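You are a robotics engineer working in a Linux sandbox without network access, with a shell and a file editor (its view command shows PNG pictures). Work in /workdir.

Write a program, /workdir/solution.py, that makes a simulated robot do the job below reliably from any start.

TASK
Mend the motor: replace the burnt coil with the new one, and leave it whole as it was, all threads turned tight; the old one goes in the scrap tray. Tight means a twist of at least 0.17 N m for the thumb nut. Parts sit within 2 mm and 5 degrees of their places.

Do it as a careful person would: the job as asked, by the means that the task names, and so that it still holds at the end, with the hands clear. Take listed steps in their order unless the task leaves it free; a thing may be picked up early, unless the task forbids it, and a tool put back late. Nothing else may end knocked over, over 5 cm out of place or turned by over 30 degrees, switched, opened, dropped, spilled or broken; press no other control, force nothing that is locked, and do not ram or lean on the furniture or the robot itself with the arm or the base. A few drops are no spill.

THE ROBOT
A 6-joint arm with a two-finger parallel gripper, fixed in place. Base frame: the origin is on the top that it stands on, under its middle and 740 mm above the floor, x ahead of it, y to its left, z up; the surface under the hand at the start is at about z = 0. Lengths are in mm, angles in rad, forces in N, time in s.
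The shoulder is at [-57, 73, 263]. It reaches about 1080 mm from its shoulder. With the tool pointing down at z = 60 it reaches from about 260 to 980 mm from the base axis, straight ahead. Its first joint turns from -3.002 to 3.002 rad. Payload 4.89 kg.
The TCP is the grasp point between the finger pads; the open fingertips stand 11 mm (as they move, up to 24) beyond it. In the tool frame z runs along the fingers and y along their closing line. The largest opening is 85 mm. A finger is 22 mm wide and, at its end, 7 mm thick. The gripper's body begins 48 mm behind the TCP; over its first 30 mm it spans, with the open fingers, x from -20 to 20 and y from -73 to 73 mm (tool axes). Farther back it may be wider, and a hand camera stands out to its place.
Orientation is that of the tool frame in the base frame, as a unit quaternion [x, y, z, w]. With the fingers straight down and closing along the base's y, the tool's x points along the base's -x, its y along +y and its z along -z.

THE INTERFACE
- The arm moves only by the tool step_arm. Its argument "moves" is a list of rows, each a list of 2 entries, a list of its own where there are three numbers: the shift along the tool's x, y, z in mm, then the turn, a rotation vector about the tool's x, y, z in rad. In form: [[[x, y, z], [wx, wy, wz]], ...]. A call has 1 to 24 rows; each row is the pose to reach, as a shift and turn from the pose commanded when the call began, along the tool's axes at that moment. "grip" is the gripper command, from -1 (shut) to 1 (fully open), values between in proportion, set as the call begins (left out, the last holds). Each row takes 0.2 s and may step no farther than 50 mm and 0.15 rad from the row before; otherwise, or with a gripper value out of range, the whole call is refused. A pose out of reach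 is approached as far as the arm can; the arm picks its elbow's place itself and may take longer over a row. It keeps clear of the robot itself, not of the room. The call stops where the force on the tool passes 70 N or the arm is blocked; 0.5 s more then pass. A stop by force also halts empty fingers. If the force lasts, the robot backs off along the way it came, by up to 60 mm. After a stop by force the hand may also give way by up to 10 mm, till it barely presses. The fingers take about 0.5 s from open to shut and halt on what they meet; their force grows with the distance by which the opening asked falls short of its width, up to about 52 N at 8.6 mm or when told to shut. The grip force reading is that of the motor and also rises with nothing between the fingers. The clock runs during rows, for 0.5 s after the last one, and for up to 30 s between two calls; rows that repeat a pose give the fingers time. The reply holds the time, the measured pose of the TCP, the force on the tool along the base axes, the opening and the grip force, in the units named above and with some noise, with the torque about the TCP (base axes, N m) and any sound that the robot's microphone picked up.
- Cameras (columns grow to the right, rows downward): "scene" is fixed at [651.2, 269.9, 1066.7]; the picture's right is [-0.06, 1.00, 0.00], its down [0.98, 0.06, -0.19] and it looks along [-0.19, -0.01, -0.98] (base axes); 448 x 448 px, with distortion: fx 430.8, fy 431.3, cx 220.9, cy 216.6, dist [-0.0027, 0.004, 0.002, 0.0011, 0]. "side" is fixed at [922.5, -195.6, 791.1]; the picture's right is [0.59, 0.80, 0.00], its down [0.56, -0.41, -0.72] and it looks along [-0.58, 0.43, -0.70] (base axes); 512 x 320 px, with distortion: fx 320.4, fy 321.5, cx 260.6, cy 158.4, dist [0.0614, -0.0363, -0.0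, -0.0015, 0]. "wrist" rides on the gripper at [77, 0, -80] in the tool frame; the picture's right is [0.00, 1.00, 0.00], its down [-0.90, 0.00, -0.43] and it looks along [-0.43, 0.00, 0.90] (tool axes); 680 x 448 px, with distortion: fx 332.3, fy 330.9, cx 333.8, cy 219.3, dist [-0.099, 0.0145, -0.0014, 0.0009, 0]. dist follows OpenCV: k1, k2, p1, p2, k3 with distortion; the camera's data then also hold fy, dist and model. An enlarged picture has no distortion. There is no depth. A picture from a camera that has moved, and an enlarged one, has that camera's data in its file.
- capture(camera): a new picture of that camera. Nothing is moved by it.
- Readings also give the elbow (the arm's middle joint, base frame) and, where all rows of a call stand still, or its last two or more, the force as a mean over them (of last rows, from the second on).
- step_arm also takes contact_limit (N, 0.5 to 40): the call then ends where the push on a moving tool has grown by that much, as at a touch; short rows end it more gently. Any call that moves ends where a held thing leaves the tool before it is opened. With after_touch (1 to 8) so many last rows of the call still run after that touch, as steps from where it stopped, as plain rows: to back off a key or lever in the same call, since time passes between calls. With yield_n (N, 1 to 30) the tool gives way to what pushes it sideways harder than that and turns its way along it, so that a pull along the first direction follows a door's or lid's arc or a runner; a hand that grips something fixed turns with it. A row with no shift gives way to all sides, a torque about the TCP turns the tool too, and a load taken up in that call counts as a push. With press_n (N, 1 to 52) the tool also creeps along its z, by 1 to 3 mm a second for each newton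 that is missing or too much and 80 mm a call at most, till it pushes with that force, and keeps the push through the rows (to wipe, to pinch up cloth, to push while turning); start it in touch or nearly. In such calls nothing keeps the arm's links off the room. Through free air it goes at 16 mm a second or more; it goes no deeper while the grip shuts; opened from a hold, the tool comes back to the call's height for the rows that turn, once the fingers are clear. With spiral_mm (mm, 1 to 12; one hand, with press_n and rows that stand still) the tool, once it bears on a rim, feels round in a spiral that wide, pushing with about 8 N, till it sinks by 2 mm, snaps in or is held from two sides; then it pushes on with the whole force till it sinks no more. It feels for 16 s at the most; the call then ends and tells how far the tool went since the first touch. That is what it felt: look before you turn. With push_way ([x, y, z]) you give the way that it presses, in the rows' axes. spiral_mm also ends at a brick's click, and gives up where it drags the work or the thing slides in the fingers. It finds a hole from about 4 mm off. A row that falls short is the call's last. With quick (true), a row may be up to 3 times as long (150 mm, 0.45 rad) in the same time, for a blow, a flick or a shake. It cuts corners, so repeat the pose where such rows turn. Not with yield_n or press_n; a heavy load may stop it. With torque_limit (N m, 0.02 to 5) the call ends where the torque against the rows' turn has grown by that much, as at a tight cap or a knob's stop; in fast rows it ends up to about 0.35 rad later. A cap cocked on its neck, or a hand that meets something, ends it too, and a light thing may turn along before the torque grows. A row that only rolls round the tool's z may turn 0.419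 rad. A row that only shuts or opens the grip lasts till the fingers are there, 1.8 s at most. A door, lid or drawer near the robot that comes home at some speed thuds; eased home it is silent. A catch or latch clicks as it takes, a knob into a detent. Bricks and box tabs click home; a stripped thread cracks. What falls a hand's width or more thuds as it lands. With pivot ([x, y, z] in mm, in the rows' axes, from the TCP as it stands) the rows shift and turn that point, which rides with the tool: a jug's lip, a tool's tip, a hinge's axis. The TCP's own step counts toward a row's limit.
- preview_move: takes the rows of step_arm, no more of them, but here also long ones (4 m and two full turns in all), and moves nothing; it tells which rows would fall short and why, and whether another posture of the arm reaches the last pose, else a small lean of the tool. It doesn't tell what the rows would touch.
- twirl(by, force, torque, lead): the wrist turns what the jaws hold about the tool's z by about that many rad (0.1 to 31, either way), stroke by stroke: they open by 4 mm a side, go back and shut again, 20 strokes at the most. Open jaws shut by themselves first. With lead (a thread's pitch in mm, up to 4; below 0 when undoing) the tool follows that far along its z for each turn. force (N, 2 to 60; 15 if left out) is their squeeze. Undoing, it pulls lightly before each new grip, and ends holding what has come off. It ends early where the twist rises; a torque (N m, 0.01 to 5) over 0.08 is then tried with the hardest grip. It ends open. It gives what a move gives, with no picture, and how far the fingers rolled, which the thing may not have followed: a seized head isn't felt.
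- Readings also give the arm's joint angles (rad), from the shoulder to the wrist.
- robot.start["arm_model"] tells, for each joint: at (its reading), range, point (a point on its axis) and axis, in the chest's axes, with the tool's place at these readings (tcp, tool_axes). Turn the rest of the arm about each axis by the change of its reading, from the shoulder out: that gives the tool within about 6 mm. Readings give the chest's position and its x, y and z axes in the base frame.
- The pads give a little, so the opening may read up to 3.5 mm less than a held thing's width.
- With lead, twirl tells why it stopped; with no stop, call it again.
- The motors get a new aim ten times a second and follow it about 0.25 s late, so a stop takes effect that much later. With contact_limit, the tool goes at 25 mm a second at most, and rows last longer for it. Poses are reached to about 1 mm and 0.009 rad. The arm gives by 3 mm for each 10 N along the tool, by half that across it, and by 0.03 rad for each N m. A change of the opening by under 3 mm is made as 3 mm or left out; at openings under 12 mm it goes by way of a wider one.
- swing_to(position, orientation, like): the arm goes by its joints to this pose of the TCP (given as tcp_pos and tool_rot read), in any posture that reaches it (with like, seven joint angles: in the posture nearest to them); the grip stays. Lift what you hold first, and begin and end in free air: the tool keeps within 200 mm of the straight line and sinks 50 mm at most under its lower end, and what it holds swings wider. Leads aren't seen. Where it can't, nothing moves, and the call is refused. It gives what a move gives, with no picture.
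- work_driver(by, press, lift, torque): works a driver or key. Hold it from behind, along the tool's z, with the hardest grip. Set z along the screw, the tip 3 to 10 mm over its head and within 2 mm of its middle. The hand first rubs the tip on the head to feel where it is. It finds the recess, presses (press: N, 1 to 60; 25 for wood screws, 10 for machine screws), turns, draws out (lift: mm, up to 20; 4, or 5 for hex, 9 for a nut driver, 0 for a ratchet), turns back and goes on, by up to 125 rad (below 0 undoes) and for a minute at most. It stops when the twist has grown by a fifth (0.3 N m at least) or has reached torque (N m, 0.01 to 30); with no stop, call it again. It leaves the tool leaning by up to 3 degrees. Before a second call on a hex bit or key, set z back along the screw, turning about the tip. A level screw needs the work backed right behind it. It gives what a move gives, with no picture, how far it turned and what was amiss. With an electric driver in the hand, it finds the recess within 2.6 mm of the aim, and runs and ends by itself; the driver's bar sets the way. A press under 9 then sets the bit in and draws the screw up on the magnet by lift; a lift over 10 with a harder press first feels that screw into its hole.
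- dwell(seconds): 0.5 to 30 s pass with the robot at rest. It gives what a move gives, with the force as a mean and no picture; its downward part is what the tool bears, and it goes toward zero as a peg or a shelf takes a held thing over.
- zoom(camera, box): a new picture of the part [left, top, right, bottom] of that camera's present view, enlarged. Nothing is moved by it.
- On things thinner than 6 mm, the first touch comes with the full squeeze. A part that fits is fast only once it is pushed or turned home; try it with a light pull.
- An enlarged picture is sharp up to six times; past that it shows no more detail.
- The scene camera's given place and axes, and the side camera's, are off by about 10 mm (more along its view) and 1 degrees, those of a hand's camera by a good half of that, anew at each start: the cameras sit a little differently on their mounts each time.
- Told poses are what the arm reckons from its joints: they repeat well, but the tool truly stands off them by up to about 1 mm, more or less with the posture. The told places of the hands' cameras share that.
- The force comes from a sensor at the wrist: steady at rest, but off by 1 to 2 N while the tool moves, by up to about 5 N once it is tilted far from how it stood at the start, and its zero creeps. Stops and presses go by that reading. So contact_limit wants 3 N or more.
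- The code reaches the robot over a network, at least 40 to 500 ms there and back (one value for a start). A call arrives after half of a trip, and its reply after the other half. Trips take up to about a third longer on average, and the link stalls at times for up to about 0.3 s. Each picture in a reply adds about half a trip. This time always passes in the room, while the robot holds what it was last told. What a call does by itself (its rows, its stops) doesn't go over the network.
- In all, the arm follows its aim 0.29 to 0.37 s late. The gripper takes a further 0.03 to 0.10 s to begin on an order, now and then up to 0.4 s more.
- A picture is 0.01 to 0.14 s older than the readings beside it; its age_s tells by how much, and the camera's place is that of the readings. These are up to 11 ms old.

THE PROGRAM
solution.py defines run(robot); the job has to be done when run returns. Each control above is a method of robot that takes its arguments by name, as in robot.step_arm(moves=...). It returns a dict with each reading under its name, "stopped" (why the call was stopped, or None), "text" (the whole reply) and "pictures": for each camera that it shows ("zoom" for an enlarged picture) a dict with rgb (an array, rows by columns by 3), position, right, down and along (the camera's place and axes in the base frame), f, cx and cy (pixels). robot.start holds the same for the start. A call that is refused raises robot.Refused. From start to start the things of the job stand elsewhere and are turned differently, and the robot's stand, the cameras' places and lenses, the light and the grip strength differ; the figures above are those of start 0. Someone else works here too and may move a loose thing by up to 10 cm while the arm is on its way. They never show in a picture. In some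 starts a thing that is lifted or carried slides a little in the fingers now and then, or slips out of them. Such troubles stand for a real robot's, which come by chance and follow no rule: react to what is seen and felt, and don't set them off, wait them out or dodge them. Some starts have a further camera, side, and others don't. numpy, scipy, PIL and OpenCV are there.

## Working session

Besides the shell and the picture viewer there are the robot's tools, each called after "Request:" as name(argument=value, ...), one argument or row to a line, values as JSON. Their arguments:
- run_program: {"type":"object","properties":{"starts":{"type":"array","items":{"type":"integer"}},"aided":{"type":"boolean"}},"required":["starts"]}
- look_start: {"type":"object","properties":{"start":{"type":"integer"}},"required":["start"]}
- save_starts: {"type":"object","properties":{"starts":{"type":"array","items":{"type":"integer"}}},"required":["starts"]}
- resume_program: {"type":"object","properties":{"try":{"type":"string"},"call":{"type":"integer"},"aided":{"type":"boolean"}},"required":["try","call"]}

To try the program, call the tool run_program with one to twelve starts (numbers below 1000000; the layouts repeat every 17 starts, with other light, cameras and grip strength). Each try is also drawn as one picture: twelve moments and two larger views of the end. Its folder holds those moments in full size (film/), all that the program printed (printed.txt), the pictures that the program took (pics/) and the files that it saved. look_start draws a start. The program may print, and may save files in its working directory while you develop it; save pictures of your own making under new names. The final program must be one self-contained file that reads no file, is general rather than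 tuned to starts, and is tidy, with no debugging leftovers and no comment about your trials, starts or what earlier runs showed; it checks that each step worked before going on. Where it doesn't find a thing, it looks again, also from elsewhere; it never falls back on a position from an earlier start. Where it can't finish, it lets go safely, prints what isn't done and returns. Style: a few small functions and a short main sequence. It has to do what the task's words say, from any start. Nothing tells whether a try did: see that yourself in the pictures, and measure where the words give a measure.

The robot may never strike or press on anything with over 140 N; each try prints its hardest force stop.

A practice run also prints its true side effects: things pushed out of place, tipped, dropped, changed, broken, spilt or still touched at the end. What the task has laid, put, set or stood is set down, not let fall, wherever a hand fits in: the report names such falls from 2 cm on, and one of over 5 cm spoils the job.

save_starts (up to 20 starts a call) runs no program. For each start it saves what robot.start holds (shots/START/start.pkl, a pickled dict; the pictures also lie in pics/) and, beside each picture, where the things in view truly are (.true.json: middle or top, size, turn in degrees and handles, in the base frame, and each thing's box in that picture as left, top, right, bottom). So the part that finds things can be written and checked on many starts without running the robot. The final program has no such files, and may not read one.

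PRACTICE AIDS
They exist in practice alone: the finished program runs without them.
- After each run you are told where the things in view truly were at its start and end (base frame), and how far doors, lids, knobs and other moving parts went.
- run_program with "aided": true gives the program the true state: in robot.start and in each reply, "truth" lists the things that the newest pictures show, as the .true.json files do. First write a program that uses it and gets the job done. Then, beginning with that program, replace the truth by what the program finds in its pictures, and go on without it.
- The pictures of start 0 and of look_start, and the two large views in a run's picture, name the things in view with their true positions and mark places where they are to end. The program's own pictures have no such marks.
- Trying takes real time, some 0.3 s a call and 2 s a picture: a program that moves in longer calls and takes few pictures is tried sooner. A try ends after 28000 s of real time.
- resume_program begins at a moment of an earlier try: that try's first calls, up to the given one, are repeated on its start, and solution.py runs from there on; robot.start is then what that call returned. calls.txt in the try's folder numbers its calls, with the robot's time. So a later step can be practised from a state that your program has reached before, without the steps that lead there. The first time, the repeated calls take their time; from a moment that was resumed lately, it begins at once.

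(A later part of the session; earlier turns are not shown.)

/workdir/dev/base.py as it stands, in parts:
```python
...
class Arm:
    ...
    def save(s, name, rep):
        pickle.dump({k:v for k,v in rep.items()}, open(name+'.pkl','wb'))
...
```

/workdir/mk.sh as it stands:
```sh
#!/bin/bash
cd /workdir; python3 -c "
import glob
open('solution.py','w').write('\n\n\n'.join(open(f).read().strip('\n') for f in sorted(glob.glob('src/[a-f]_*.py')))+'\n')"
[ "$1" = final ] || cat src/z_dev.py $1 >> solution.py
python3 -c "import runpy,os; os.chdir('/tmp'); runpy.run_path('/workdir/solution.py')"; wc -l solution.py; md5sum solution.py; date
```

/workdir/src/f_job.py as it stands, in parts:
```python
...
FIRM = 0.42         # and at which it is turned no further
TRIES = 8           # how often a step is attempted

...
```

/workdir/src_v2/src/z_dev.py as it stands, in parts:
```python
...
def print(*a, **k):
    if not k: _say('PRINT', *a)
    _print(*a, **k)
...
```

Request:
run_program(
  starts=[1036,1037,1038,1039,1040,1041,1042,1043,1044,1045,1046,1052],
  aided=false,
)

```text
start 1036: the program ran to its end; ended at 1021 s after 576 calls; force stops 0; side effects: none; picture: runs/071_start1036/film.png
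truly, at the start (base frame, mm): new coil middle [642.0, 225.0, 20.0], turned -114.0 degrees; motor cover middle [498.0, 201.0, 81.0], turned 0.0 degrees; thumb nut middle [452.0, 201.0, 93.0], turned 0.0 degrees; thumb nut middle [544.0, 201.0, 93.0], turned 0.0 degrees; fan propeller middle [497.0, 215.0, 134.0], turned 0.0 degrees; burnt coil middle [498.0, 201.0, 58.0], turned 0.0 degrees; motor scrap top [844.0, 321.0, 4.0], turned 15.0 degrees; rotor stand middle [688.0, 311.0, 8.0], turned 0.0 degrees
truly, at the end (base frame, mm): new coil middle [498.0, 201.0, 58.0], turned -108.0 degrees; motor cover middle [498.0, 201.0, 81.0], turned 0.0 degrees; thumb nut middle [452.0, 201.0, 93.0], turned -130.0 degrees; thumb nut middle [544.0, 201.0, 93.0], turned -135.0 degrees; fan propeller middle [496.0, 215.0, 134.0], turned 0.0 degrees; burnt coil middle [844.0, 321.0, 24.0], turned -1.0 degrees; motor scrap top [844.0, 321.0, 4.0], turned 15.0 degrees; scrap tray middle [844.0, 321.0, 13.0], turned 15.0 degrees; rotor stand middle [688.0, 311.0, 8.0], turned 0.0 degrees; washer rest middle [858.0, -39.0, 7.0], turned -9.0 degrees
Trouble: the new coil slipped out of the fingers.
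The thumb nuts took a twist of 0.48 and 0.43 N m.
The motor is mended.

start 1037: the program ran to its end; ended at 1185 s after 561 calls; force stops 0; side effects: none; picture: runs/071_start1037/film.png
truly, at the start (base frame, mm): new coil middle [461.0, 218.0, 20.0], turned 20.0 degrees; motor cover middle [300.0, 200.0, 81.0], turned 0.0 degrees; thumb nut middle [254.0, 200.0, 93.0], turned 0.0 degrees; thumb nut middle [346.0, 200.0, 93.0], turned 0.0 degrees; fan propeller middle [299.0, 214.0, 134.0], turned 0.0 degrees; burnt coil middle [300.0, 200.0, 58.0], turned 0.0 degrees; motor scrap top [699.0, 188.0, 4.0], turned -34.0 degrees; rotor stand middle [490.0, 310.0, 8.0], turned 0.0 degrees; fan motor leaflet middle [252.0, 496.0, 133.0], turned -10.0 degrees
truly, at the end (base frame, mm): new coil middle [300.0, 200.0, 58.0], turned 20.0 degrees; motor cover middle [300.0, 200.0, 81.0], turned 0.0 degrees; thumb nut middle [254.0, 200.0, 93.0], turned -88.0 degrees; thumb nut middle [346.0, 200.0, 93.0], turned -129.0 degrees; fan propeller middle [299.0, 214.0, 134.0], turned 0.0 degrees; burnt coil middle [700.0, 187.0, 24.0], turned 0.0 degrees; motor scrap top [699.0, 188.0, 4.0], turned -34.0 degrees; scrap tray middle [699.0, 188.0, 13.0], turned -34.0 degrees; washer rest middle [660.0, -40.0, 7.0], turned -9.0 degrees; rotor stand middle [490.0, 310.0, 8.0], turned 0.0 degrees
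The thumb nuts took a twist of 0.45 and 0.45 N m.
The motor is mended.

start 1038: the program ran to its end; ended at 964 s after 564 calls; force stops 0; side effects: none; picture: runs/071_start1038/film.png
truly, at the start (base frame, mm): new coil middle [619.0, 125.0, 20.0], turned -139.0 degrees; motor cover middle [400.0, 200.0, 81.0], turned 0.0 degrees; thumb nut middle [354.0, 200.0, 93.0], turned 0.0 degrees; thumb nut middle [446.0, 200.0, 93.0], turned 0.0 degrees; fan propeller middle [399.0, 214.0, 134.0], turned 0.0 degrees; burnt coil middle [400.0, 200.0, 58.0], turned 0.0 degrees; motor scrap top [782.0, 161.0, 4.0], turned 13.0 degrees; fan motor leaflet middle [473.0, 495.0, 133.0], turned 0.0 degrees
truly, at the end (base frame, mm): new coil middle [400.0, 200.0, 58.0], turned -139.0 degrees; motor cover middle [400.0, 200.0, 81.0], turned 0.0 degrees; thumb nut middle [354.0, 200.0, 93.0], turned -54.0 degrees; thumb nut middle [446.0, 200.0, 93.0], turned -135.0 degrees; fan propeller middle [398.0, 214.0, 134.0], turned 0.0 degrees; burnt coil middle [782.0, 161.0, 24.0], turned 1.0 degrees; motor scrap top [782.0, 161.0, 4.0], turned 13.0 degrees; scrap tray middle [782.0, 161.0, 13.0], turned 13.0 degrees; washer rest middle [760.0, -40.0, 7.0], turned -9.0 degrees; rotor stand middle [590.0, 310.0, 8.0], turned 0.0 degrees
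The thumb nuts took a twist of 0.44 and 0.46 N m.
The motor is mended.

start 1039: the program ran to its end; ended at 962 s after 530 calls; force stops 0; side effects: none; picture: runs/071_start1039/film.png
truly, at the start (base frame, mm): new coil middle [558.0, 229.0, 20.0], turned 166.0 degrees; motor cover middle [400.0, 200.0, 81.0], turned 0.0 degrees; thumb nut middle [354.0, 200.0, 93.0], turned 0.0 degrees; thumb nut middle [446.0, 200.0, 93.0], turned 0.0 degrees; fan propeller middle [399.0, 214.0, 134.0], turned 0.0 degrees; burnt coil middle [400.0, 200.0, 58.0], turned 0.0 degrees; motor scrap top [695.0, 152.0, 4.0], turned 11.0 degrees; pivot block middle [260.0, -120.0, 15.0], turned -14.0 degrees; washer rest middle [760.0, -40.0, 7.0], turned -9.0 degrees
truly, at the end (base frame, mm): new coil middle [400.0, 200.0, 58.0], turned 165.0 degrees; motor cover middle [400.0, 200.0, 81.0], turned 0.0 degrees; thumb nut middle [354.0, 200.0, 93.0], turned -84.0 degrees; thumb nut middle [446.0, 200.0, 93.0], turned -28.0 degrees; fan propeller middle [398.0, 214.0, 134.0], turned 0.0 degrees; burnt coil middle [696.0, 153.0, 24.0], turned 0.0 degrees; motor scrap top [695.0, 152.0, 4.0], turned 11.0 degrees; scrap tray middle [695.0, 152.0, 13.0], turned 11.0 degrees; washer rest middle [760.0, -40.0, 7.0], turned -9.0 degrees; rotor stand middle [590.0, 310.0, 8.0], turned 0.0 degrees
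The thumb nuts took a twist of 0.47 and 0.51 N m.
The motor is mended.

start 1040: the program ran to its end; ended at 990 s after 525 calls; force stops 0; side effects: none; picture: runs/071_start1040/film.png
truly, at the start (base frame, mm): new coil middle [528.0, 122.0, 20.0], turned -177.0 degrees; motor cover middle [350.0, 200.0, 81.0], turned 0.0 degrees; thumb nut middle [304.0, 200.0, 93.0], turned 0.0 degrees; thumb nut middle [396.0, 200.0, 93.0], turned 0.0 degrees; fan propeller middle [349.0, 214.0, 134.0], turned 0.0 degrees; burnt coil middle [350.0, 200.0, 58.0], turned 0.0 degrees; motor scrap top [701.0, 248.0, 4.0], turned -13.0 degrees; rotor stand middle [540.0, 310.0, 8.0], turned 0.0 degrees; scrap tray middle [701.0, 248.0, 13.0], turned -13.0 degrees
truly, at the end (base frame, mm): new coil middle [350.0, 200.0, 58.0], turned -177.0 degrees; motor cover middle [350.0, 200.0, 81.0], turned 0.0 degrees; thumb nut middle [304.0, 200.0, 93.0], turned -12.0 degrees; thumb nut middle [396.0, 200.0, 93.0], turned -132.0 degrees; fan propeller middle [349.0, 214.0, 134.0], turned 0.0 degrees; burnt coil middle [700.0, 248.0, 24.0], turned 5.0 degrees; motor scrap top [701.0, 248.0, 4.0], turned -13.0 degrees; scrap tray middle [701.0, 248.0, 13.0], turned -13.0 degrees; rotor stand middle [540.0, 310.0, 8.0], turned 0.0 degrees; washer rest middle [710.0, -40.0, 7.0], turned -9.0 degrees
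The thumb nuts took a twist of 0.49 and 0.52 N m.
The motor is mended.

start 1041: the program ran to its end; ended at 1154 s after 655 calls; force stops 0; side effects: none; picture: runs/071_start1041/film.png
truly, at the start (base frame, mm): new coil middle [616.0, 170.0, 20.0], turned -91.0 degrees; motor cover middle [400.0, 250.0, 81.0], turned 0.0 degrees; thumb nut middle [354.0, 250.0, 93.0], turned 0.0 degrees; thumb nut middle [446.0, 250.0, 93.0], turned 0.0 degrees; fan propeller middle [399.0, 264.0, 134.0], turned 0.0 degrees; burnt coil middle [400.0, 250.0, 58.0], turned 0.0 degrees; motor scrap top [785.0, 293.0, 4.0], turned 8.0 degrees; fan motor leaflet middle [349.0, 547.0, 133.0], turned 6.0 degrees
truly, at the end (base frame, mm): new coil middle [400.0, 250.0, 58.0], turned -106.0 degrees; motor cover middle [400.0, 250.0, 81.0], turned 0.0 degrees; thumb nut middle [354.0, 250.0, 93.0], turned -167.0 degrees; thumb nut middle [446.0, 250.0, 93.0], turned 68.0 degrees; fan propeller middle [399.0, 264.0, 134.0], turned -1.0 degrees; burnt coil middle [786.0, 293.0, 24.0], turned 0.0 degrees; motor scrap top [785.0, 293.0, 4.0], turned 8.0 degrees; scrap tray middle [785.0, 293.0, 13.0], turned 8.0 degrees; washer rest middle [760.0, 10.0, 7.0], turned -9.0 degrees; rotor stand middle [590.0, 360.0, 8.0], turned 0.0 degrees
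Trouble: the thumb nut slipped out of the fingers.
Trouble: the thumb nut slipped out of the fingers.
The thumb nuts took a twist of 0.44 and 0.46 N m.
The motor is mended.

start 1042: the program ran to its end; ended at 1056 s after 564 calls; force stops 1, the hardest at 70 N; side effects: none; picture: runs/071_start1042/film.png
truly, at the start (base frame, mm): new coil middle [599.0, 79.0, 20.0], turned -1.0 degrees; motor cover middle [400.0, 250.0, 81.0], turned 0.0 degrees; thumb nut middle [354.0, 250.0, 93.0], turned 0.0 degrees; thumb nut middle [446.0, 250.0, 93.0], turned 0.0 degrees; fan propeller middle [399.0, 264.0, 134.0], turned 0.0 degrees; burnt coil middle [400.0, 250.0, 58.0], turned 0.0 degrees; motor scrap top [595.0, 202.0, 4.0], turned 0.0 degrees; fan motor leaflet middle [282.0, 503.0, 133.0], turned 12.0 degrees; rotor stand middle [590.0, 360.0, 8.0], turned 0.0 degrees; scrap tray middle [595.0, 202.0, 13.0], turned 0.0 degrees
truly, at the end (base frame, mm): new coil middle [400.0, 250.0, 58.0], turned -1.0 degrees; motor cover middle [400.0, 250.0, 81.0], turned 0.0 degrees; thumb nut middle [354.0, 250.0, 93.0], turned -85.0 degrees; thumb nut middle [446.0, 250.0, 93.0], turned -174.0 degrees; fan propeller middle [399.0, 264.0, 134.0], turned -1.0 degrees; burnt coil middle [595.0, 203.0, 24.0], turned 1.0 degrees; motor scrap top [595.0, 202.0, 4.0], turned 0.0 degrees; scrap tray middle [595.0, 202.0, 13.0], turned 0.0 degrees; washer rest middle [760.0, 10.0, 7.0], turned -9.0 degrees; rotor stand middle [590.0, 360.0, 8.0], turned 0.0 degrees
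Trouble: the fingers missed the thumb nut.
The thumb nuts took a twist of 0.51 and 0.56 N m.
The motor is mended.

start 1043: the program ran to its end; ended at 1126 s after 560 calls; force stops 0; side effects: none; picture: runs/071_start1043/film.png
truly, at the start (base frame, mm): motor rotor middle [450.0, 150.0, 86.0], turned 0.0 degrees; new coil middle [616.0, 134.0, 20.0], turned 125.0 degrees; motor cover middle [450.0, 150.0, 81.0], turned 0.0 degrees; thumb nut middle [404.0, 150.0, 93.0], turned 0.0 degrees; thumb nut middle [496.0, 150.0, 93.0], turned 0.0 degrees; fan propeller middle [449.0, 164.0, 134.0], turned 0.0 degrees; burnt coil middle [450.0, 150.0, 58.0], turned 0.0 degrees; motor scrap top [799.0, 277.0, 4.0], turned -11.0 degrees; fan motor leaflet middle [364.0, 459.0, 133.0], turned -13.0 degrees
truly, at the end (base frame, mm): new coil middle [450.0, 150.0, 58.0], turned 125.0 degrees; motor cover middle [450.0, 150.0, 81.0], turned 0.0 degrees; thumb nut middle [404.0, 150.0, 93.0], turned -135.0 degrees; thumb nut middle [496.0, 150.0, 93.0], turned -137.0 degrees; fan propeller middle [449.0, 164.0, 134.0], turned 0.0 degrees; burnt coil middle [799.0, 276.0, 24.0], turned 0.0 degrees; motor scrap top [799.0, 277.0, 4.0], turned -11.0 degrees; scrap tray middle [799.0, 277.0, 13.0], turned -11.0 degrees; rotor stand middle [640.0, 260.0, 8.0], turned 0.0 degrees; washer rest middle [810.0, -90.0, 7.0], turned -9.0 degrees
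The thumb nuts took a twist of 0.47 and 0.44 N m.
The motor is mended.

start 1044: the program ran to its end; ended at 1549 s after 876 calls; force stops 0; side effects: none; picture: runs/071_start1044/film.png
truly, at the start (base frame, mm): new coil middle [532.0, 238.0, 20.0], turned 112.0 degrees; motor cover middle [450.0, 100.0, 81.0], turned 0.0 degrees; thumb nut middle [404.0, 100.0, 93.0], turned 0.0 degrees; thumb nut middle [496.0, 100.0, 93.0], turned 0.0 degrees; fan propeller middle [449.0, 114.0, 134.0], turned 0.0 degrees; burnt coil middle [450.0, 100.0, 58.0], turned 0.0 degrees; motor scrap top [752.0, 57.0, 4.0], turned -7.0 degrees; fan motor leaflet middle [452.0, 401.0, 133.0], turned -3.0 degrees
truly, at the end (base frame, mm): new coil middle [450.0, 100.0, 58.0], turned 22.0 degrees; motor cover middle [450.0, 100.0, 81.0], turned -1.0 degrees; thumb nut middle [404.0, 100.0, 93.0], turned 178.0 degrees; thumb nut middle [496.0, 100.0, 93.0], turned 105.0 degrees; fan propeller middle [449.0, 114.0, 134.0], turned -1.0 degrees; burnt coil middle [752.0, 59.0, 24.0], turned 0.0 degrees; motor scrap top [752.0, 57.0, 4.0], turned -7.0 degrees; scrap tray middle [752.0, 57.0, 13.0], turned -7.0 degrees; washer rest middle [810.0, -140.0, 7.0], turned -9.0 degrees; rotor stand middle [640.0, 210.0, 8.0], turned 0.0 degrees
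Trouble: the thumb nut slipped out of the fingers.
Trouble: the thumb nut slipped out of the fingers.
Trouble: the thumb nut slipped out of the fingers.
Trouble: the thumb nut is not where it was.
Trouble: the fingers missed the thumb nut.
Trouble: the thumb nut slipped out of the fingers.
The thumb nuts took a twist of 0.46 and 0.46 N m.
The motor is mended.

start 1045: the program ran to its end; ended at 1097 s after 575 calls; force stops 0; side effects: none; picture: runs/071_start1045/film.png
truly, at the start (base frame, mm): new coil middle [471.0, 21.0, 20.0], turned -139.0 degrees; motor cover middle [350.0, 150.0, 81.0], turned 0.0 degrees; thumb nut middle [304.0, 150.0, 93.0], turned 0.0 degrees; thumb nut middle [396.0, 150.0, 93.0], turned 0.0 degrees; fan propeller middle [349.0, 164.0, 134.0], turned 0.0 degrees; burnt coil middle [350.0, 150.0, 58.0], turned 0.0 degrees; motor scrap top [699.0, 227.0, 4.0], turned 37.0 degrees; rotor stand middle [540.0, 260.0, 8.0], turned 0.0 degrees; scrap tray middle [699.0, 227.0, 13.0], turned 37.0 degrees
truly, at the end (base frame, mm): new coil middle [350.0, 150.0, 58.0], turned -135.0 degrees; motor cover middle [350.0, 150.0, 81.0], turned 0.0 degrees; thumb nut middle [304.0, 150.0, 93.0], turned -48.0 degrees; thumb nut middle [396.0, 150.0, 93.0], turned -131.0 degrees; fan propeller middle [349.0, 164.0, 134.0], turned 0.0 degrees; burnt coil middle [700.0, 227.0, 24.0], turned 0.0 degrees; motor scrap top [699.0, 227.0, 4.0], turned 37.0 degrees; scrap tray middle [699.0, 227.0, 13.0], turned 37.0 degrees; rotor stand middle [540.0, 260.0, 8.0], turned 0.0 degrees; washer rest middle [710.0, -90.0, 7.0], turned -9.0 degrees
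Trouble: the thumb nut is not where it was.
The thumb nuts took a twist of 0.48 and 0.43 N m.
The motor is mended.

start 1046: the program ran to its end; ended at 1177 s after 565 calls; force stops 1, the hardest at 70 N; side effects: none; picture: runs/071_start1046/film.png
truly, at the start (base frame, mm): new coil middle [610.0, 62.0, 20.0], turned 176.0 degrees; motor cover middle [400.0, 200.0, 81.0], turned 0.0 degrees; thumb nut middle [354.0, 200.0, 93.0], turned 0.0 degrees; thumb nut middle [446.0, 200.0, 93.0], turned 0.0 degrees; fan propeller middle [399.0, 214.0, 134.0], turned 0.0 degrees; motor scrap top [784.0, 310.0, 4.0], turned 18.0 degrees; rotor stand middle [590.0, 310.0, 8.0], turned 0.0 degrees; fan motor leaflet middle [396.0, 551.0, 133.0], turned 1.0 degrees
truly, at the end (base frame, mm): new coil middle [400.0, 200.0, 58.0], turned 175.0 degrees; motor cover middle [400.0, 200.0, 81.0], turned 0.0 degrees; fan propeller middle [399.0, 214.0, 134.0], turned -1.0 degrees; burnt coil middle [784.0, 311.0, 24.0], turned 1.0 degrees; motor scrap top [784.0, 310.0, 4.0], turned 18.0 degrees; scrap tray middle [784.0, 310.0, 13.0], turned 18.0 degrees; rotor stand middle [590.0, 310.0, 8.0], turned 0.0 degrees; washer rest middle [760.0, -40.0, 7.0], turned -9.0 degrees
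The thumb nuts took a twist of 0.43 and 0.47 N m.
The motor is mended.

start 1052: the program ran to its end; ended at 1030 s after 531 calls; force stops 0; side effects: none; picture: runs/071_start1052/film.png
truly, at the start (base frame, mm): new coil middle [327.0, 75.0, 20.0], turned 76.0 degrees; motor cover middle [300.0, 200.0, 81.0], turned 0.0 degrees; thumb nut middle [254.0, 200.0, 93.0], turned 0.0 degrees; thumb nut middle [346.0, 200.0, 93.0], turned 0.0 degrees; fan propeller middle [299.0, 214.0, 134.0], turned 0.0 degrees; motor scrap top [565.0, 184.0, 4.0], turned -88.0 degrees; rotor stand middle [490.0, 310.0, 8.0], turned 0.0 degrees; scrap tray middle [565.0, 184.0, 13.0], turned -88.0 degrees
truly, at the end (base frame, mm): new coil middle [300.0, 200.0, 58.0], turned 75.0 degrees; motor cover middle [300.0, 200.0, 81.0], turned 0.0 degrees; thumb nut middle [254.0, 200.0, 93.0], turned -128.0 degrees; thumb nut middle [346.0, 200.0, 93.0], turned 114.0 degrees; fan propeller middle [299.0, 214.0, 134.0], turned 0.0 degrees; burnt coil middle [565.0, 183.0, 24.0], turned 0.0 degrees; motor scrap top [565.0, 184.0, 4.0], turned -88.0 degrees; scrap tray middle [565.0, 184.0, 13.0], turned -88.0 degrees; washer rest middle [660.0, -40.0, 7.0], turned -9.0 degrees; rotor stand middle [490.0, 310.0, 8.0], turned 0.0 degrees
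The thumb nuts took a twist of 0.57 and 0.56 N m.
The motor is mended.
```

```bash
cd /workdir; md5sum solution.py final_v3.py; for r in 1042 1046; do echo == $r; grep -n -i -E "stop|force" runs/071_start$r/calls.txt | head; done; grep -v -E "step_arm$|capture$|zoom$|preview_move$" runs/071_start1046/calls.txt | head; python3 -c "
from PIL import Image, ImageDraw
import glob
key=lambda f:int(f.split('/')[-1].split('_')[0])
fs=sorted(glob.glob('/workdir/runs/071_start1046/pics/*_zoom.png'),key=key)[-6:-4]
m=Image.new('RGB',(1360,450))
for k,f in enumerate(fs): m.paste(Image.open(f).convert('RGB'),(k*680,0))
m.save('/tmp/m.png')
fs=sorted(glob.glob('/workdir/runs/071_start1044/pics/*.png'),key=key)
print(len(fs), [f.split('/')[-1][:-4] for f in fs])
"
```

```text
68e3f8b376c7a68e8dd9e878e538480d  solution.py
68e3f8b376c7a68e8dd9e878e538480d  final_v3.py
== 1042
== 1046
327 761.7 s twirl
335 801.5 s twirl
99 ['000_scene', '000_wrist', '000_side', '002_wrist', '005_wrist', '009_wrist', '011_wrist', '030_wrist', '032_wrist', '035_wrist', '039_wrist', '043_wrist', '101_wrist', '156_wrist', '173_wrist', '175_zoom', '177_zoom', '192_zoom', '195_zoom', '197_zoom', '199_zoom', '201_wrist', '203_wrist', '205_zoom', '208_zoom', '213_wrist', '233_zoom', '235_zoom', '239_wrist', '255_zoom', '257_zoom', '260_wrist', '262_zoom', '264_zoom', '268_wrist', '277_wrist', '284_zoom', '286_zoom', '288_wrist', '291_zoom', '293_zoom', '297_wrist', '307_wrist', '310_zoom', '312_zoom', '316_wrist', '333_zoom', '335_zoom', '339_wrist', '356_zoom', '358_zoom', '363_wrist', '408_wrist', '410_zoom', '412_zoom', '417_wrist', '427_wrist', '429_zoom', '431_zoom', '433_wrist', '435_zoom', '437_zoom', '442_wrist', '458_wrist', '460_zoom', '462_zoom', '464_wrist', '467_zoom', '469_zoom', '473_wrist', '479_wrist',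 '481_zoom', '483_zoom', '487_wrist', '511_wrist', '513_zoom', '515_zoom', '520_wrist', '582_zoom', '584_zoom', '588_wrist', '599_wrist', '601_zoom', '603_zoom', '607_wrist', '624_zoom', '626_zoom', '630_wrist', '900_wrist', '902_zoom', '904_zoom', '908_wrist', '914_wrist', '928_zoom', '930_zoom', '932_zoom', '934_zoom', '936_zoom', '939_zoom']
```

View /tmp/m.png

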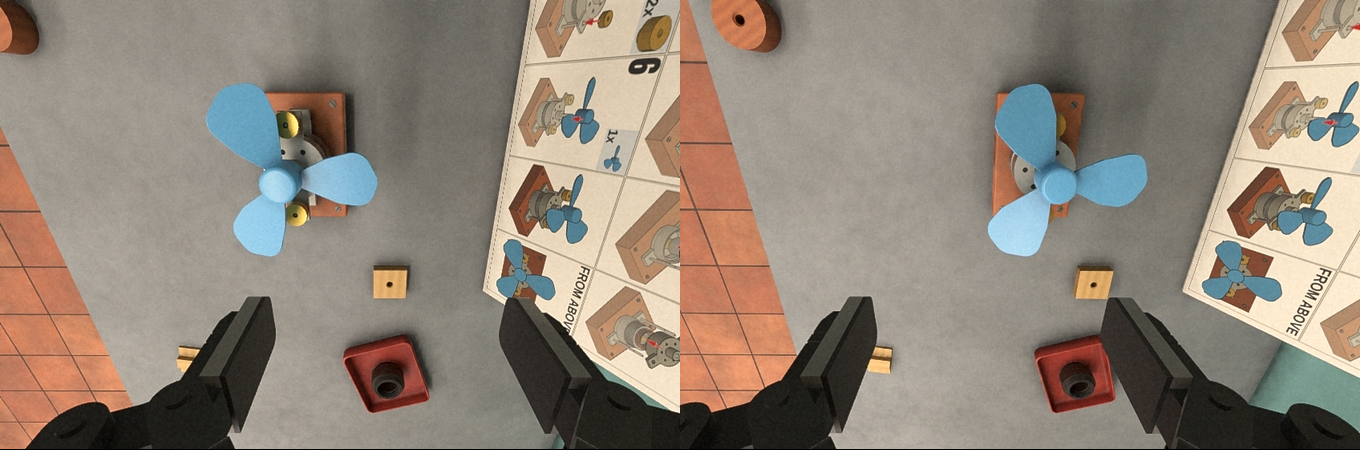

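```bash
cd /workdir; python3 -c "
from PIL import Image, ImageDraw
fs=['297_wrist','312_zoom','316_wrist','417_wrist','431_zoom','442_wrist','462_zoom','473_wrist','487_wrist','520_wrist','588_wrist','607_wrist']
ims=[Image.open(f'runs/071_start1044/pics/{f}.png').convert('RGB').resize((450,297)) for f in fs]
m=Image.new('RGB',(4*450,3*297))
for k,i in enumerate(ims):
    ImageDraw.Draw(i).text((5,5),fs[k],fill='yellow'); m.paste(i,((k%4)*450,(k//4)*297))
m.save('/tmp/m.png')
"; sed -n 10,26p runs/071_start1042/calls.txt | tr '\n' ';'; echo; sed -n 10,26p runs/071_start1046/calls.txt | tr '\n' ';'; cat > solution.py <<'EOF'
def run(robot):
    print(robot.start['text'][:700])
EOF
```

```text
10 20.1 s step_arm;11 23.3 s step_arm;12 25.2 s step_arm;13 27.4 s step_arm;14 27.6 s preview_move;15 29.6 s step_arm;16 31.2 s step_arm;17 34.1 s step_arm;18 37.4 s step_arm;19 38.6 s step_arm;20 40.6 s step_arm;21 42.7 s step_arm;22 44.3 s step_arm;23 44.5 s capture;24 46.5 s step_arm;25 46.6 s capture;26 50.4 s step_arm;
10 22.8 s step_arm;11 26.1 s step_arm;12 27.5 s step_arm;13 29.9 s step_arm;14 30.4 s preview_move;15 32.6 s step_arm;16 34.5 s step_arm;17 37.7 s step_arm;18 41.4 s step_arm;19 42.8 s step_arm;20 45.0 s step_arm;21 47.3 s step_arm;22 49.2 s step_arm;23 49.6 s capture;24 51.9 s step_arm;25 52.4 s capture;26 56.5 s step_arm;
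```

View /tmp/m.png

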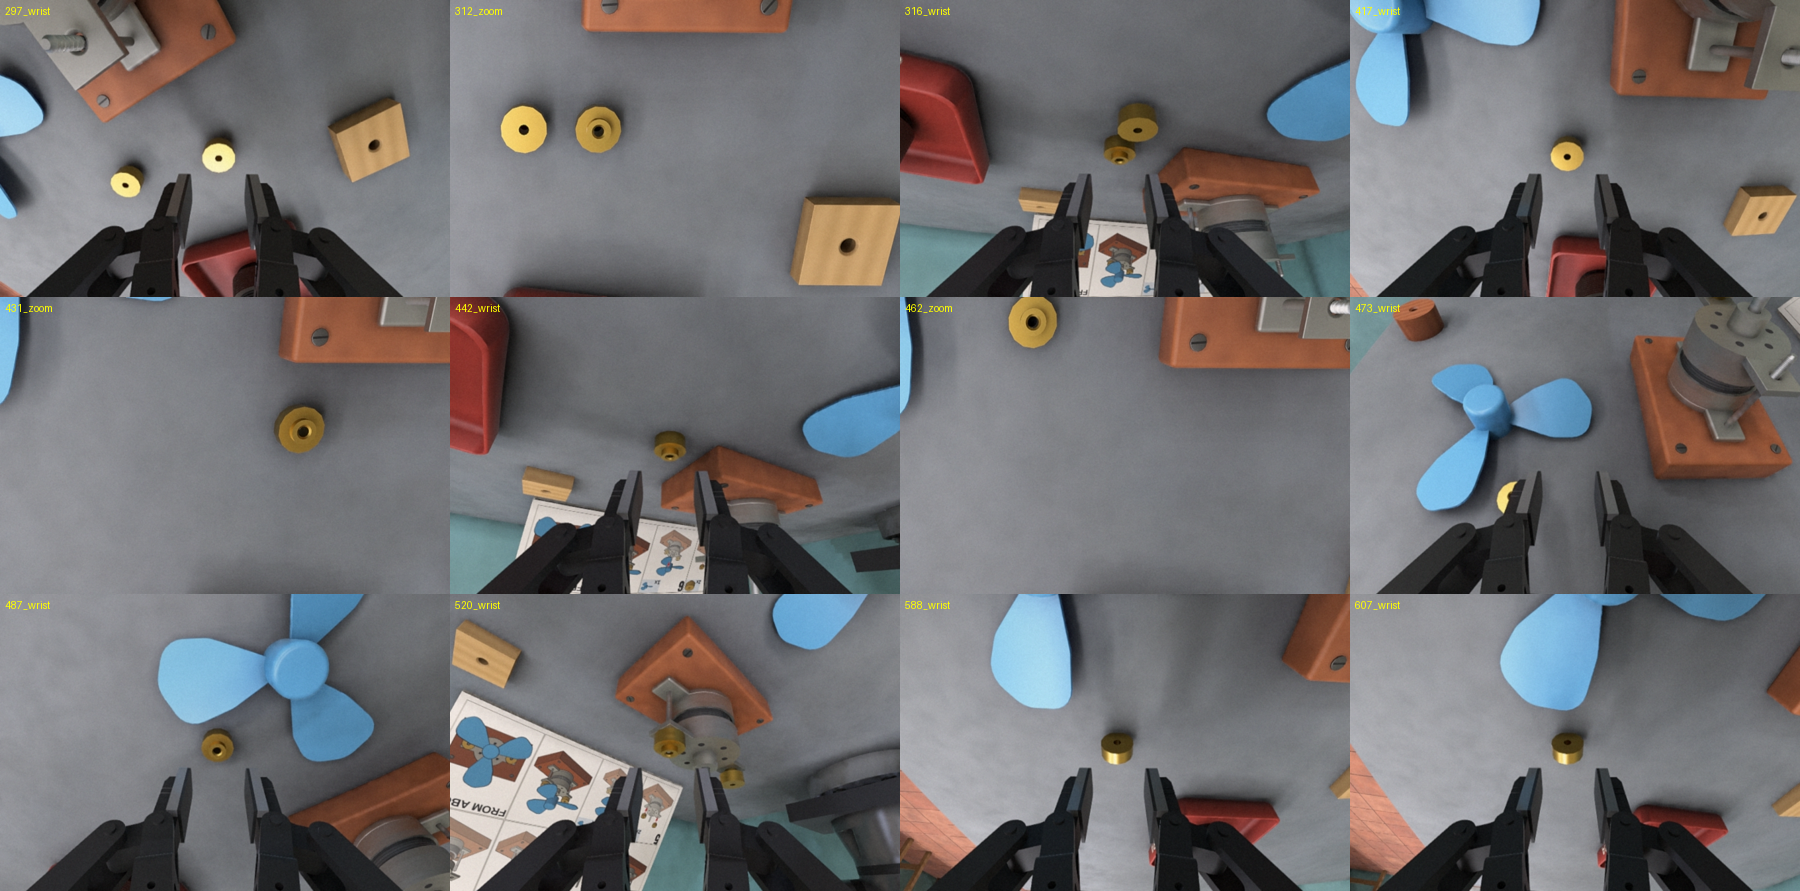

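Request:
resume_program(
  try="071_start1042",
  call=24,
  aided=true,
)

```text
start 1042: the program ran to its end; ended at 47 s after 0 calls; force stops 1, the hardest at 70 N; side effects: none; picture: runs/072_start1042/film.png
truly, at the start (base frame, mm): new coil middle [599.0, 79.0, 20.0], turned -1.0 degrees; motor cover middle [400.0, 250.0, 81.0], turned 0.0 degrees; thumb nut middle [354.0, 250.0, 93.0], turned 0.0 degrees; thumb nut middle [446.0, 250.0, 93.0], turned 0.0 degrees; fan propeller middle [399.0, 264.0, 134.0], turned 0.0 degrees; burnt coil middle [400.0, 250.0, 58.0], turned 0.0 degrees; motor scrap top [595.0, 202.0, 4.0], turned 0.0 degrees; fan motor leaflet middle [282.0, 503.0, 133.0], turned 12.0 degrees; rotor stand middle [590.0, 360.0, 8.0], turned 0.0 degrees; scrap tray middle [595.0, 202.0, 13.0], turned 0.0 degrees
truly, at the end (base frame, mm): motor rotor middle [400.0, 250.0, 86.0], turned 0.0 degrees; new coil middle [599.0, 79.0, 20.0], turned -1.0 degrees; motor cover middle [400.0, 250.0, 81.0], turned 0.0 degrees; thumb nut middle [354.0, 250.0, 93.0], turned 0.0 degrees; thumb nut middle [446.0, 250.0, 93.0], turned 0.0 degrees; fan propeller middle [414.0, 84.0, 18.0], turned 0.0 degrees; burnt coil middle [400.0, 250.0, 58.0], turned 0.0 degrees; motor scrap top [595.0, 202.0, 4.0], turned 0.0 degrees; fan motor leaflet middle [282.0, 503.0, 133.0], turned 12.0 degrees; rotor stand middle [590.0, 360.0, 8.0], turned 0.0 degrees; scrap tray middle [595.0, 202.0, 13.0], turned 0.0 degrees
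t: 46.5
tcp_pos: [401.0, 320.4, 269.6]
tool_rot: [0.001, 1.0, 0.0, 0.0]
ft_force: [-0.9, -0.2, 0.0]
ft_torque: [0.01, -0.14, 0.01]
width: 84.6
gripper_force: 0.0
joint angles: [0.464, -0.003, 0.0, 2.042, 2.037, 1.571, 0.466]
elbow: [54.9, 5.0, 687.9]
joints allow a turn about the tool's z of: [2.443, -3.491]
chest position: [0.0, 0.1, 262.9]
chest axes: [[1.0, 0.0001, 0.0], [-0.0001, 1.0, 0.0], [0.0, 0.0, 1.0]]
stops so far: 1, the hardest at 70 N
```

Request:
resume_program(
  try="071_start1046",
  call=24,
  aided=true,
)

```text
start 1046: the program ran to its end; ended at 52 s after 0 calls; force stops 1, the hardest at 70 N; side effects: none; picture: runs/073_start1046/film.png
truly, at the start (base frame, mm): new coil middle [610.0, 62.0, 20.0], turned 176.0 degrees; motor cover middle [400.0, 200.0, 81.0], turned 0.0 degrees; thumb nut middle [354.0, 200.0, 93.0], turned 0.0 degrees; thumb nut middle [446.0, 200.0, 93.0], turned 0.0 degrees; fan propeller middle [399.0, 214.0, 134.0], turned 0.0 degrees; motor scrap top [784.0, 310.0, 4.0], turned 18.0 degrees; rotor stand middle [590.0, 310.0, 8.0], turned 0.0 degrees; fan motor leaflet middle [396.0, 551.0, 133.0], turned 1.0 degrees
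truly, at the end (base frame, mm): motor rotor middle [400.0, 200.0, 86.0], turned 0.0 degrees; new coil middle [610.0, 62.0, 20.0], turned 176.0 degrees; motor cover middle [400.0, 200.0, 81.0], turned 0.0 degrees; thumb nut middle [354.0, 200.0, 93.0], turned 0.0 degrees; thumb nut middle [446.0, 200.0, 93.0], turned 0.0 degrees; fan propeller middle [424.0, 29.0, 18.0], turned 0.0 degrees; motor scrap top [784.0, 310.0, 4.0], turned 18.0 degrees; rotor stand middle [590.0, 310.0, 8.0], turned 0.0 degrees; fan motor leaflet middle [396.0, 551.0, 133.0], turned 1.0 degrees
t: 51.9
tcp_pos: [400.0, 270.3, 269.8]
tool_rot: [-0.001, 1.0, -0.002, -0.001]
ft_force: [-0.4, -0.2, 0.2]
ft_torque: [0.03, -0.07, 0.0]
width: 84.9
gripper_force: 0.0
joint angles: [0.36, -0.087, 0.0, 2.119, 2.028, 1.573, 0.358]
elbow: [23.0, -6.0, 686.0]
joints allow a turn about the tool's z of: [2.618, -3.316]
chest position: [0.1, 0.0, 263.1]
chest axes: [[1.0, 0.0001, 0.0], [-0.0001, 1.0, 0.0], [0.0, 0.0, 1.0]]
stops so far: 1, the hardest at 70 N
```

```bash
cd /workdir; cp final_v3.py solution.py; md5sum solution.py
```

```text
68e3f8b376c7a68e8dd9e878e538480d  solution.py
```

```bash
cd /workdir; cat > solution.py <<'EOF'
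def run(robot):
    print('\n'.join(l for l in robot.start['text'].split('\n') if l.split(':')[0] in ('t', 'tcp_pos', 'ft_force', 'ft_torque', 'width') or 'stop' in l))
EOF
```

```text
(no output)
```

Request:
resume_program(
  try="071_start1042",
  call=17,
  aided=true,
)

```text
start 1042: the program ran to its end; ended at 34 s after 0 calls; force stops 0; side effects: motor fan is still touched; picture: runs/074_start1042/film.png
truly, at the start (base frame, mm): new coil middle [599.0, 79.0, 20.0], turned -1.0 degrees; motor cover middle [400.0, 250.0, 81.0], turned 0.0 degrees; thumb nut middle [354.0, 250.0, 93.0], turned 0.0 degrees; thumb nut middle [446.0, 250.0, 93.0], turned 0.0 degrees; fan propeller middle [399.0, 264.0, 134.0], turned 0.0 degrees; burnt coil middle [400.0, 250.0, 58.0], turned 0.0 degrees; motor scrap top [595.0, 202.0, 4.0], turned 0.0 degrees; fan motor leaflet middle [282.0, 503.0, 133.0], turned 12.0 degrees; rotor stand middle [590.0, 360.0, 8.0], turned 0.0 degrees; scrap tray middle [595.0, 202.0, 13.0], turned 0.0 degrees
truly, at the end (base frame, mm): motor rotor middle [400.0, 250.0, 86.0], turned 0.0 degrees; new coil middle [599.0, 79.0, 20.0], turned -1.0 degrees; motor cover middle [400.0, 250.0, 81.0], turned 0.0 degrees; thumb nut middle [354.0, 250.0, 93.0], turned 0.0 degrees; thumb nut middle [446.0, 250.0, 93.0], turned 0.0 degrees; fan propeller middle [414.0, 84.0, 28.0], turned 0.0 degrees; burnt coil middle [400.0, 250.0, 58.0], turned 0.0 degrees; motor scrap top [595.0, 202.0, 4.0], turned 0.0 degrees; pivot block middle [260.0, -70.0, 15.0], turned -14.0 degrees; scrap tray middle [595.0, 202.0, 13.0], turned 0.0 degrees; rotor stand middle [590.0, 360.0, 8.0], turned 0.0 degrees; washer rest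 middle [760.0, 10.0, 7.0], turned -9.0 degrees; fan motor leaflet middle [282.0, 503.0, 133.0], turned 12.0 degrees
t: 34.1
tcp_pos: [417.0, 70.2, 52.9]
ft_force: [0.3, -0.5, 0.1]
ft_torque: [0.04, 0.03, 0.0]
width: 33.5
```

Request:
resume_program(
  try="071_start1042",
  call=18,
  aided=true,
)

```text
start 1042: the program ran to its end; ended at 37 s after 0 calls; force stops 1, the hardest at 70 N; side effects: motor fan is still touched; picture: runs/075_start1042/film.png
truly, at the start (base frame, mm): new coil middle [599.0, 79.0, 20.0], turned -1.0 degrees; motor cover middle [400.0, 250.0, 81.0], turned 0.0 degrees; thumb nut middle [354.0, 250.0, 93.0], turned 0.0 degrees; thumb nut middle [446.0, 250.0, 93.0], turned 0.0 degrees; fan propeller middle [399.0, 264.0, 134.0], turned 0.0 degrees; burnt coil middle [400.0, 250.0, 58.0], turned 0.0 degrees; motor scrap top [595.0, 202.0, 4.0], turned 0.0 degrees; fan motor leaflet middle [282.0, 503.0, 133.0], turned 12.0 degrees; rotor stand middle [590.0, 360.0, 8.0], turned 0.0 degrees; scrap tray middle [595.0, 202.0, 13.0], turned 0.0 degrees
truly, at the end (base frame, mm): motor rotor middle [400.0, 250.0, 86.0], turned 0.0 degrees; new coil middle [599.0, 79.0, 20.0], turned -1.0 degrees; motor cover middle [400.0, 250.0, 81.0], turned 0.0 degrees; thumb nut middle [354.0, 250.0, 93.0], turned 0.0 degrees; thumb nut middle [446.0, 250.0, 93.0], turned 0.0 degrees; fan propeller middle [414.0, 84.0, 18.0], turned 0.0 degrees; burnt coil middle [400.0, 250.0, 58.0], turned 0.0 degrees; motor scrap top [595.0, 202.0, 4.0], turned 0.0 degrees; pivot block middle [260.0, -70.0, 15.0], turned -14.0 degrees; scrap tray middle [595.0, 202.0, 13.0], turned 0.0 degrees; rotor stand middle [590.0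, 360.0, 8.0], turned 0.0 degrees; washer rest middle [760.0, 10.0, 7.0], turned -9.0 degrees; fan motor leaflet middle [282.0, 503.0, 133.0], turned 12.0 degrees
t: 37.4
tcp_pos: [417.4, 70.2, 42.5]
ft_force: [-1.4, -0.5, 3.3]
ft_torque: [0.04, -0.1, 0.0]
width: 33.5
stops so far: 1, the hardest at 70 N
stopped in row 12: the force on the tool passed its limit at 70 N (the readings are from after the stop); the commanded pose is now the measured one
```

Request:
resume_program(
  try="071_start1046",
  call=18,
  aided=true,
)

```text
start 1046: the program ran to its end; ended at 42 s after 0 calls; force stops 1, the hardest at 70 N; side effects: motor fan is still touched; picture: runs/076_start1046/film.png
truly, at the start (base frame, mm): new coil middle [610.0, 62.0, 20.0], turned 176.0 degrees; motor cover middle [400.0, 200.0, 81.0], turned 0.0 degrees; thumb nut middle [354.0, 200.0, 93.0], turned 0.0 degrees; thumb nut middle [446.0, 200.0, 93.0], turned 0.0 degrees; fan propeller middle [399.0, 214.0, 134.0], turned 0.0 degrees; motor scrap top [784.0, 310.0, 4.0], turned 18.0 degrees; rotor stand middle [590.0, 310.0, 8.0], turned 0.0 degrees; fan motor leaflet middle [396.0, 551.0, 133.0], turned 1.0 degrees
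truly, at the end (base frame, mm): motor rotor middle [400.0, 200.0, 86.0], turned 0.0 degrees; new coil middle [610.0, 62.0, 20.0], turned 176.0 degrees; motor cover middle [400.0, 200.0, 81.0], turned 0.0 degrees; thumb nut middle [354.0, 200.0, 93.0], turned 0.0 degrees; thumb nut middle [446.0, 200.0, 93.0], turned 0.0 degrees; fan propeller middle [424.0, 29.0, 18.0], turned 0.0 degrees; motor scrap top [784.0, 310.0, 4.0], turned 18.0 degrees; pivot block middle [260.0, -120.0, 15.0], turned -14.0 degrees; rotor stand middle [590.0, 310.0, 8.0], turned 0.0 degrees; washer rest middle [760.0, -40.0, 7.0], turned -9.0 degrees
t: 41.4
tcp_pos: [426.1, 15.0, 42.6]
ft_force: [-0.1, -0.3, 0.5]
ft_torque: [0.04, -0.06, 0.01]
width: 33.6
stops so far: 1, the hardest at 70 N
stopped in row 12: the force on the tool passed its limit at 70 N (the readings are from after the stop); the commanded pose is now the measured one
```

```bash
cd /workdir; cp final_v3.py solution.py; md5sum solution.py; grep -h -B3 -A3 "70 N\|passed\|force on the tool pas" runs/0[5-7]*/log.txt | cut -c1-220 | head -60
```

```text
68e3f8b376c7a68e8dd9e878e538480d  solution.py
 501.4 #236    step 3 {'grip': 0.32} [400.6, 200.0, 122.7] j6 0.182 F [0.0, -0.4, 0.7] Tz 0.01 w 56.4  
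 504.7 #237    step 12 {'contact_limit': 5} [399.9, 199.9, 92.4] j6 0.182 F [0.9, 0.0, 1.2] Tz 0.02 w 56.4  
 506.7 #238    step 1 {'grip': -1.0} [399.8, 199.9, 92.5] j6 0.182 F [1.4, 0.3, 0.9] Tz 0.03 w 47.1  
 508.1 #239    step 12 {'press_n': 45} [400.8, 200.0, 90.5] j6 0.187 F [1.7, 0.3, 1.9] Tz 0.02 w 46.4 stopped in row 4: the force on the tool passed its limit at 92 N (the  
 508.1 #239 PRINT pressed 92.5 [400.8 200.   90.5] []
 509.5 #240    step 1 {'grip': 0.41} [400.8, 200.0, 90.5] j6 0.188 F [1.1, -0.2, 0.5] Tz 0.01 w 60.4  
 511.0 #241    step 2 {} [400.2, 199.6, 129.5] j6 0.188 F [0.8, 0.4, -0.2] Tz -0.01 w 60.4  
--
  27.6 #15    step 6 {} [420.5, 14.6, 190.7] j6 -0.34 F [0.2, 0.0, -0.4] Tz -0.01 w 33.5  
  29.1 #16    step 4 {} [420.2, 14.3, 97.9] j6 -0.342 F [0.2, -0.2, 0.3] Tz 0.0 w 33.5  
  31.8 #17    step 10 {'contact_limit': 6} [420.3, 14.5, 53.0] j6 -0.342 F [-0.3, 0.0, 0.3] Tz 0.0 w 33.5  
  34.4 #18    step 16 {'contact_limit': 4} [420.6, 14.5, 43.3] j6 -0.34 F [-0.2, -0.2, 0.0] Tz -0.01 w 33.5 stopped in row 10: the force on the tool passed its limit at 70 N (the 
  35.5 #19    step 1 {'grip': 0.21} [420.6, 14.5, 43.2] j6 -0.34 F [-0.2, -0.3, 0.1] Tz -0.01 w 51.5  
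  37.4 #20    step 6 {} [420.2, 14.8, 88.2] j6 -0.34 F [0.1, 0.3, -0.3] Tz -0.01 w 51.5  
  37.4 #20  set [420.63  14.71   0.  ] [0. 0.]
--
1026.5 #584    step 6 {} [385.0, 19.5, 189.6] j6 -0.363 F [0.5, 1.5, 0.3] Tz 0.02 w 33.6  
1028.0 #585    step 4 {} [384.7, 19.5, 97.9] j6 -0.365 F [0.6, 0.9, 0.9] Tz 0.02 w 33.6  
1031.0 #586    step 11 {'contact_limit': 6} [385.3, 19.7, 53.0] j6 -0.361 F [0.5, 1.4, 1.0] Tz 0.03 w 33.6  
1033.4 #587    step 16 {'contact_limit': 4} [385.5, 19.6, 43.0] j6 -0.363 F [0.3, 0.3, 0.7] Tz 0.01 w 33.6 stopped in row 10: the force on the tool passed its limit at 70 N (the 
1034.5 #588    step 1 {'grip': 0.21} [385.4, 19.7, 42.9] j6 -0.363 F [0.3, 0.6, 0.9] Tz 0.0 w 52.1  
1036.4 #589    step 6 {} [385.1, 19.8, 88.2] j6 -0.363 F [0.6, 1.4, 0.9] Tz 0.01 w 52.1  
1036.4 #589  set [385.46  20.12   0.  ] [0. 0.]
```

```bash
cd /workdir; sed -i 's/^TRIES = 8           # how/TRIES = 12          # how/' src/f_job.py; ./mk.sh final; cp solution.py final_v4.py; diff final_v3.py final_v4.py; grep -n -i -E "open\(|pickle|truth|debug|trial|start [0-9]" solution.py
```

```text
1272 solution.py
7c3350c96bcc4fef7122544ddcf58bef  solution.py
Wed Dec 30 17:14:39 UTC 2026
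949c949
< TRIES = 8           # how often a step is attempted
---
> TRIES = 12          # how often a step is attempted
```

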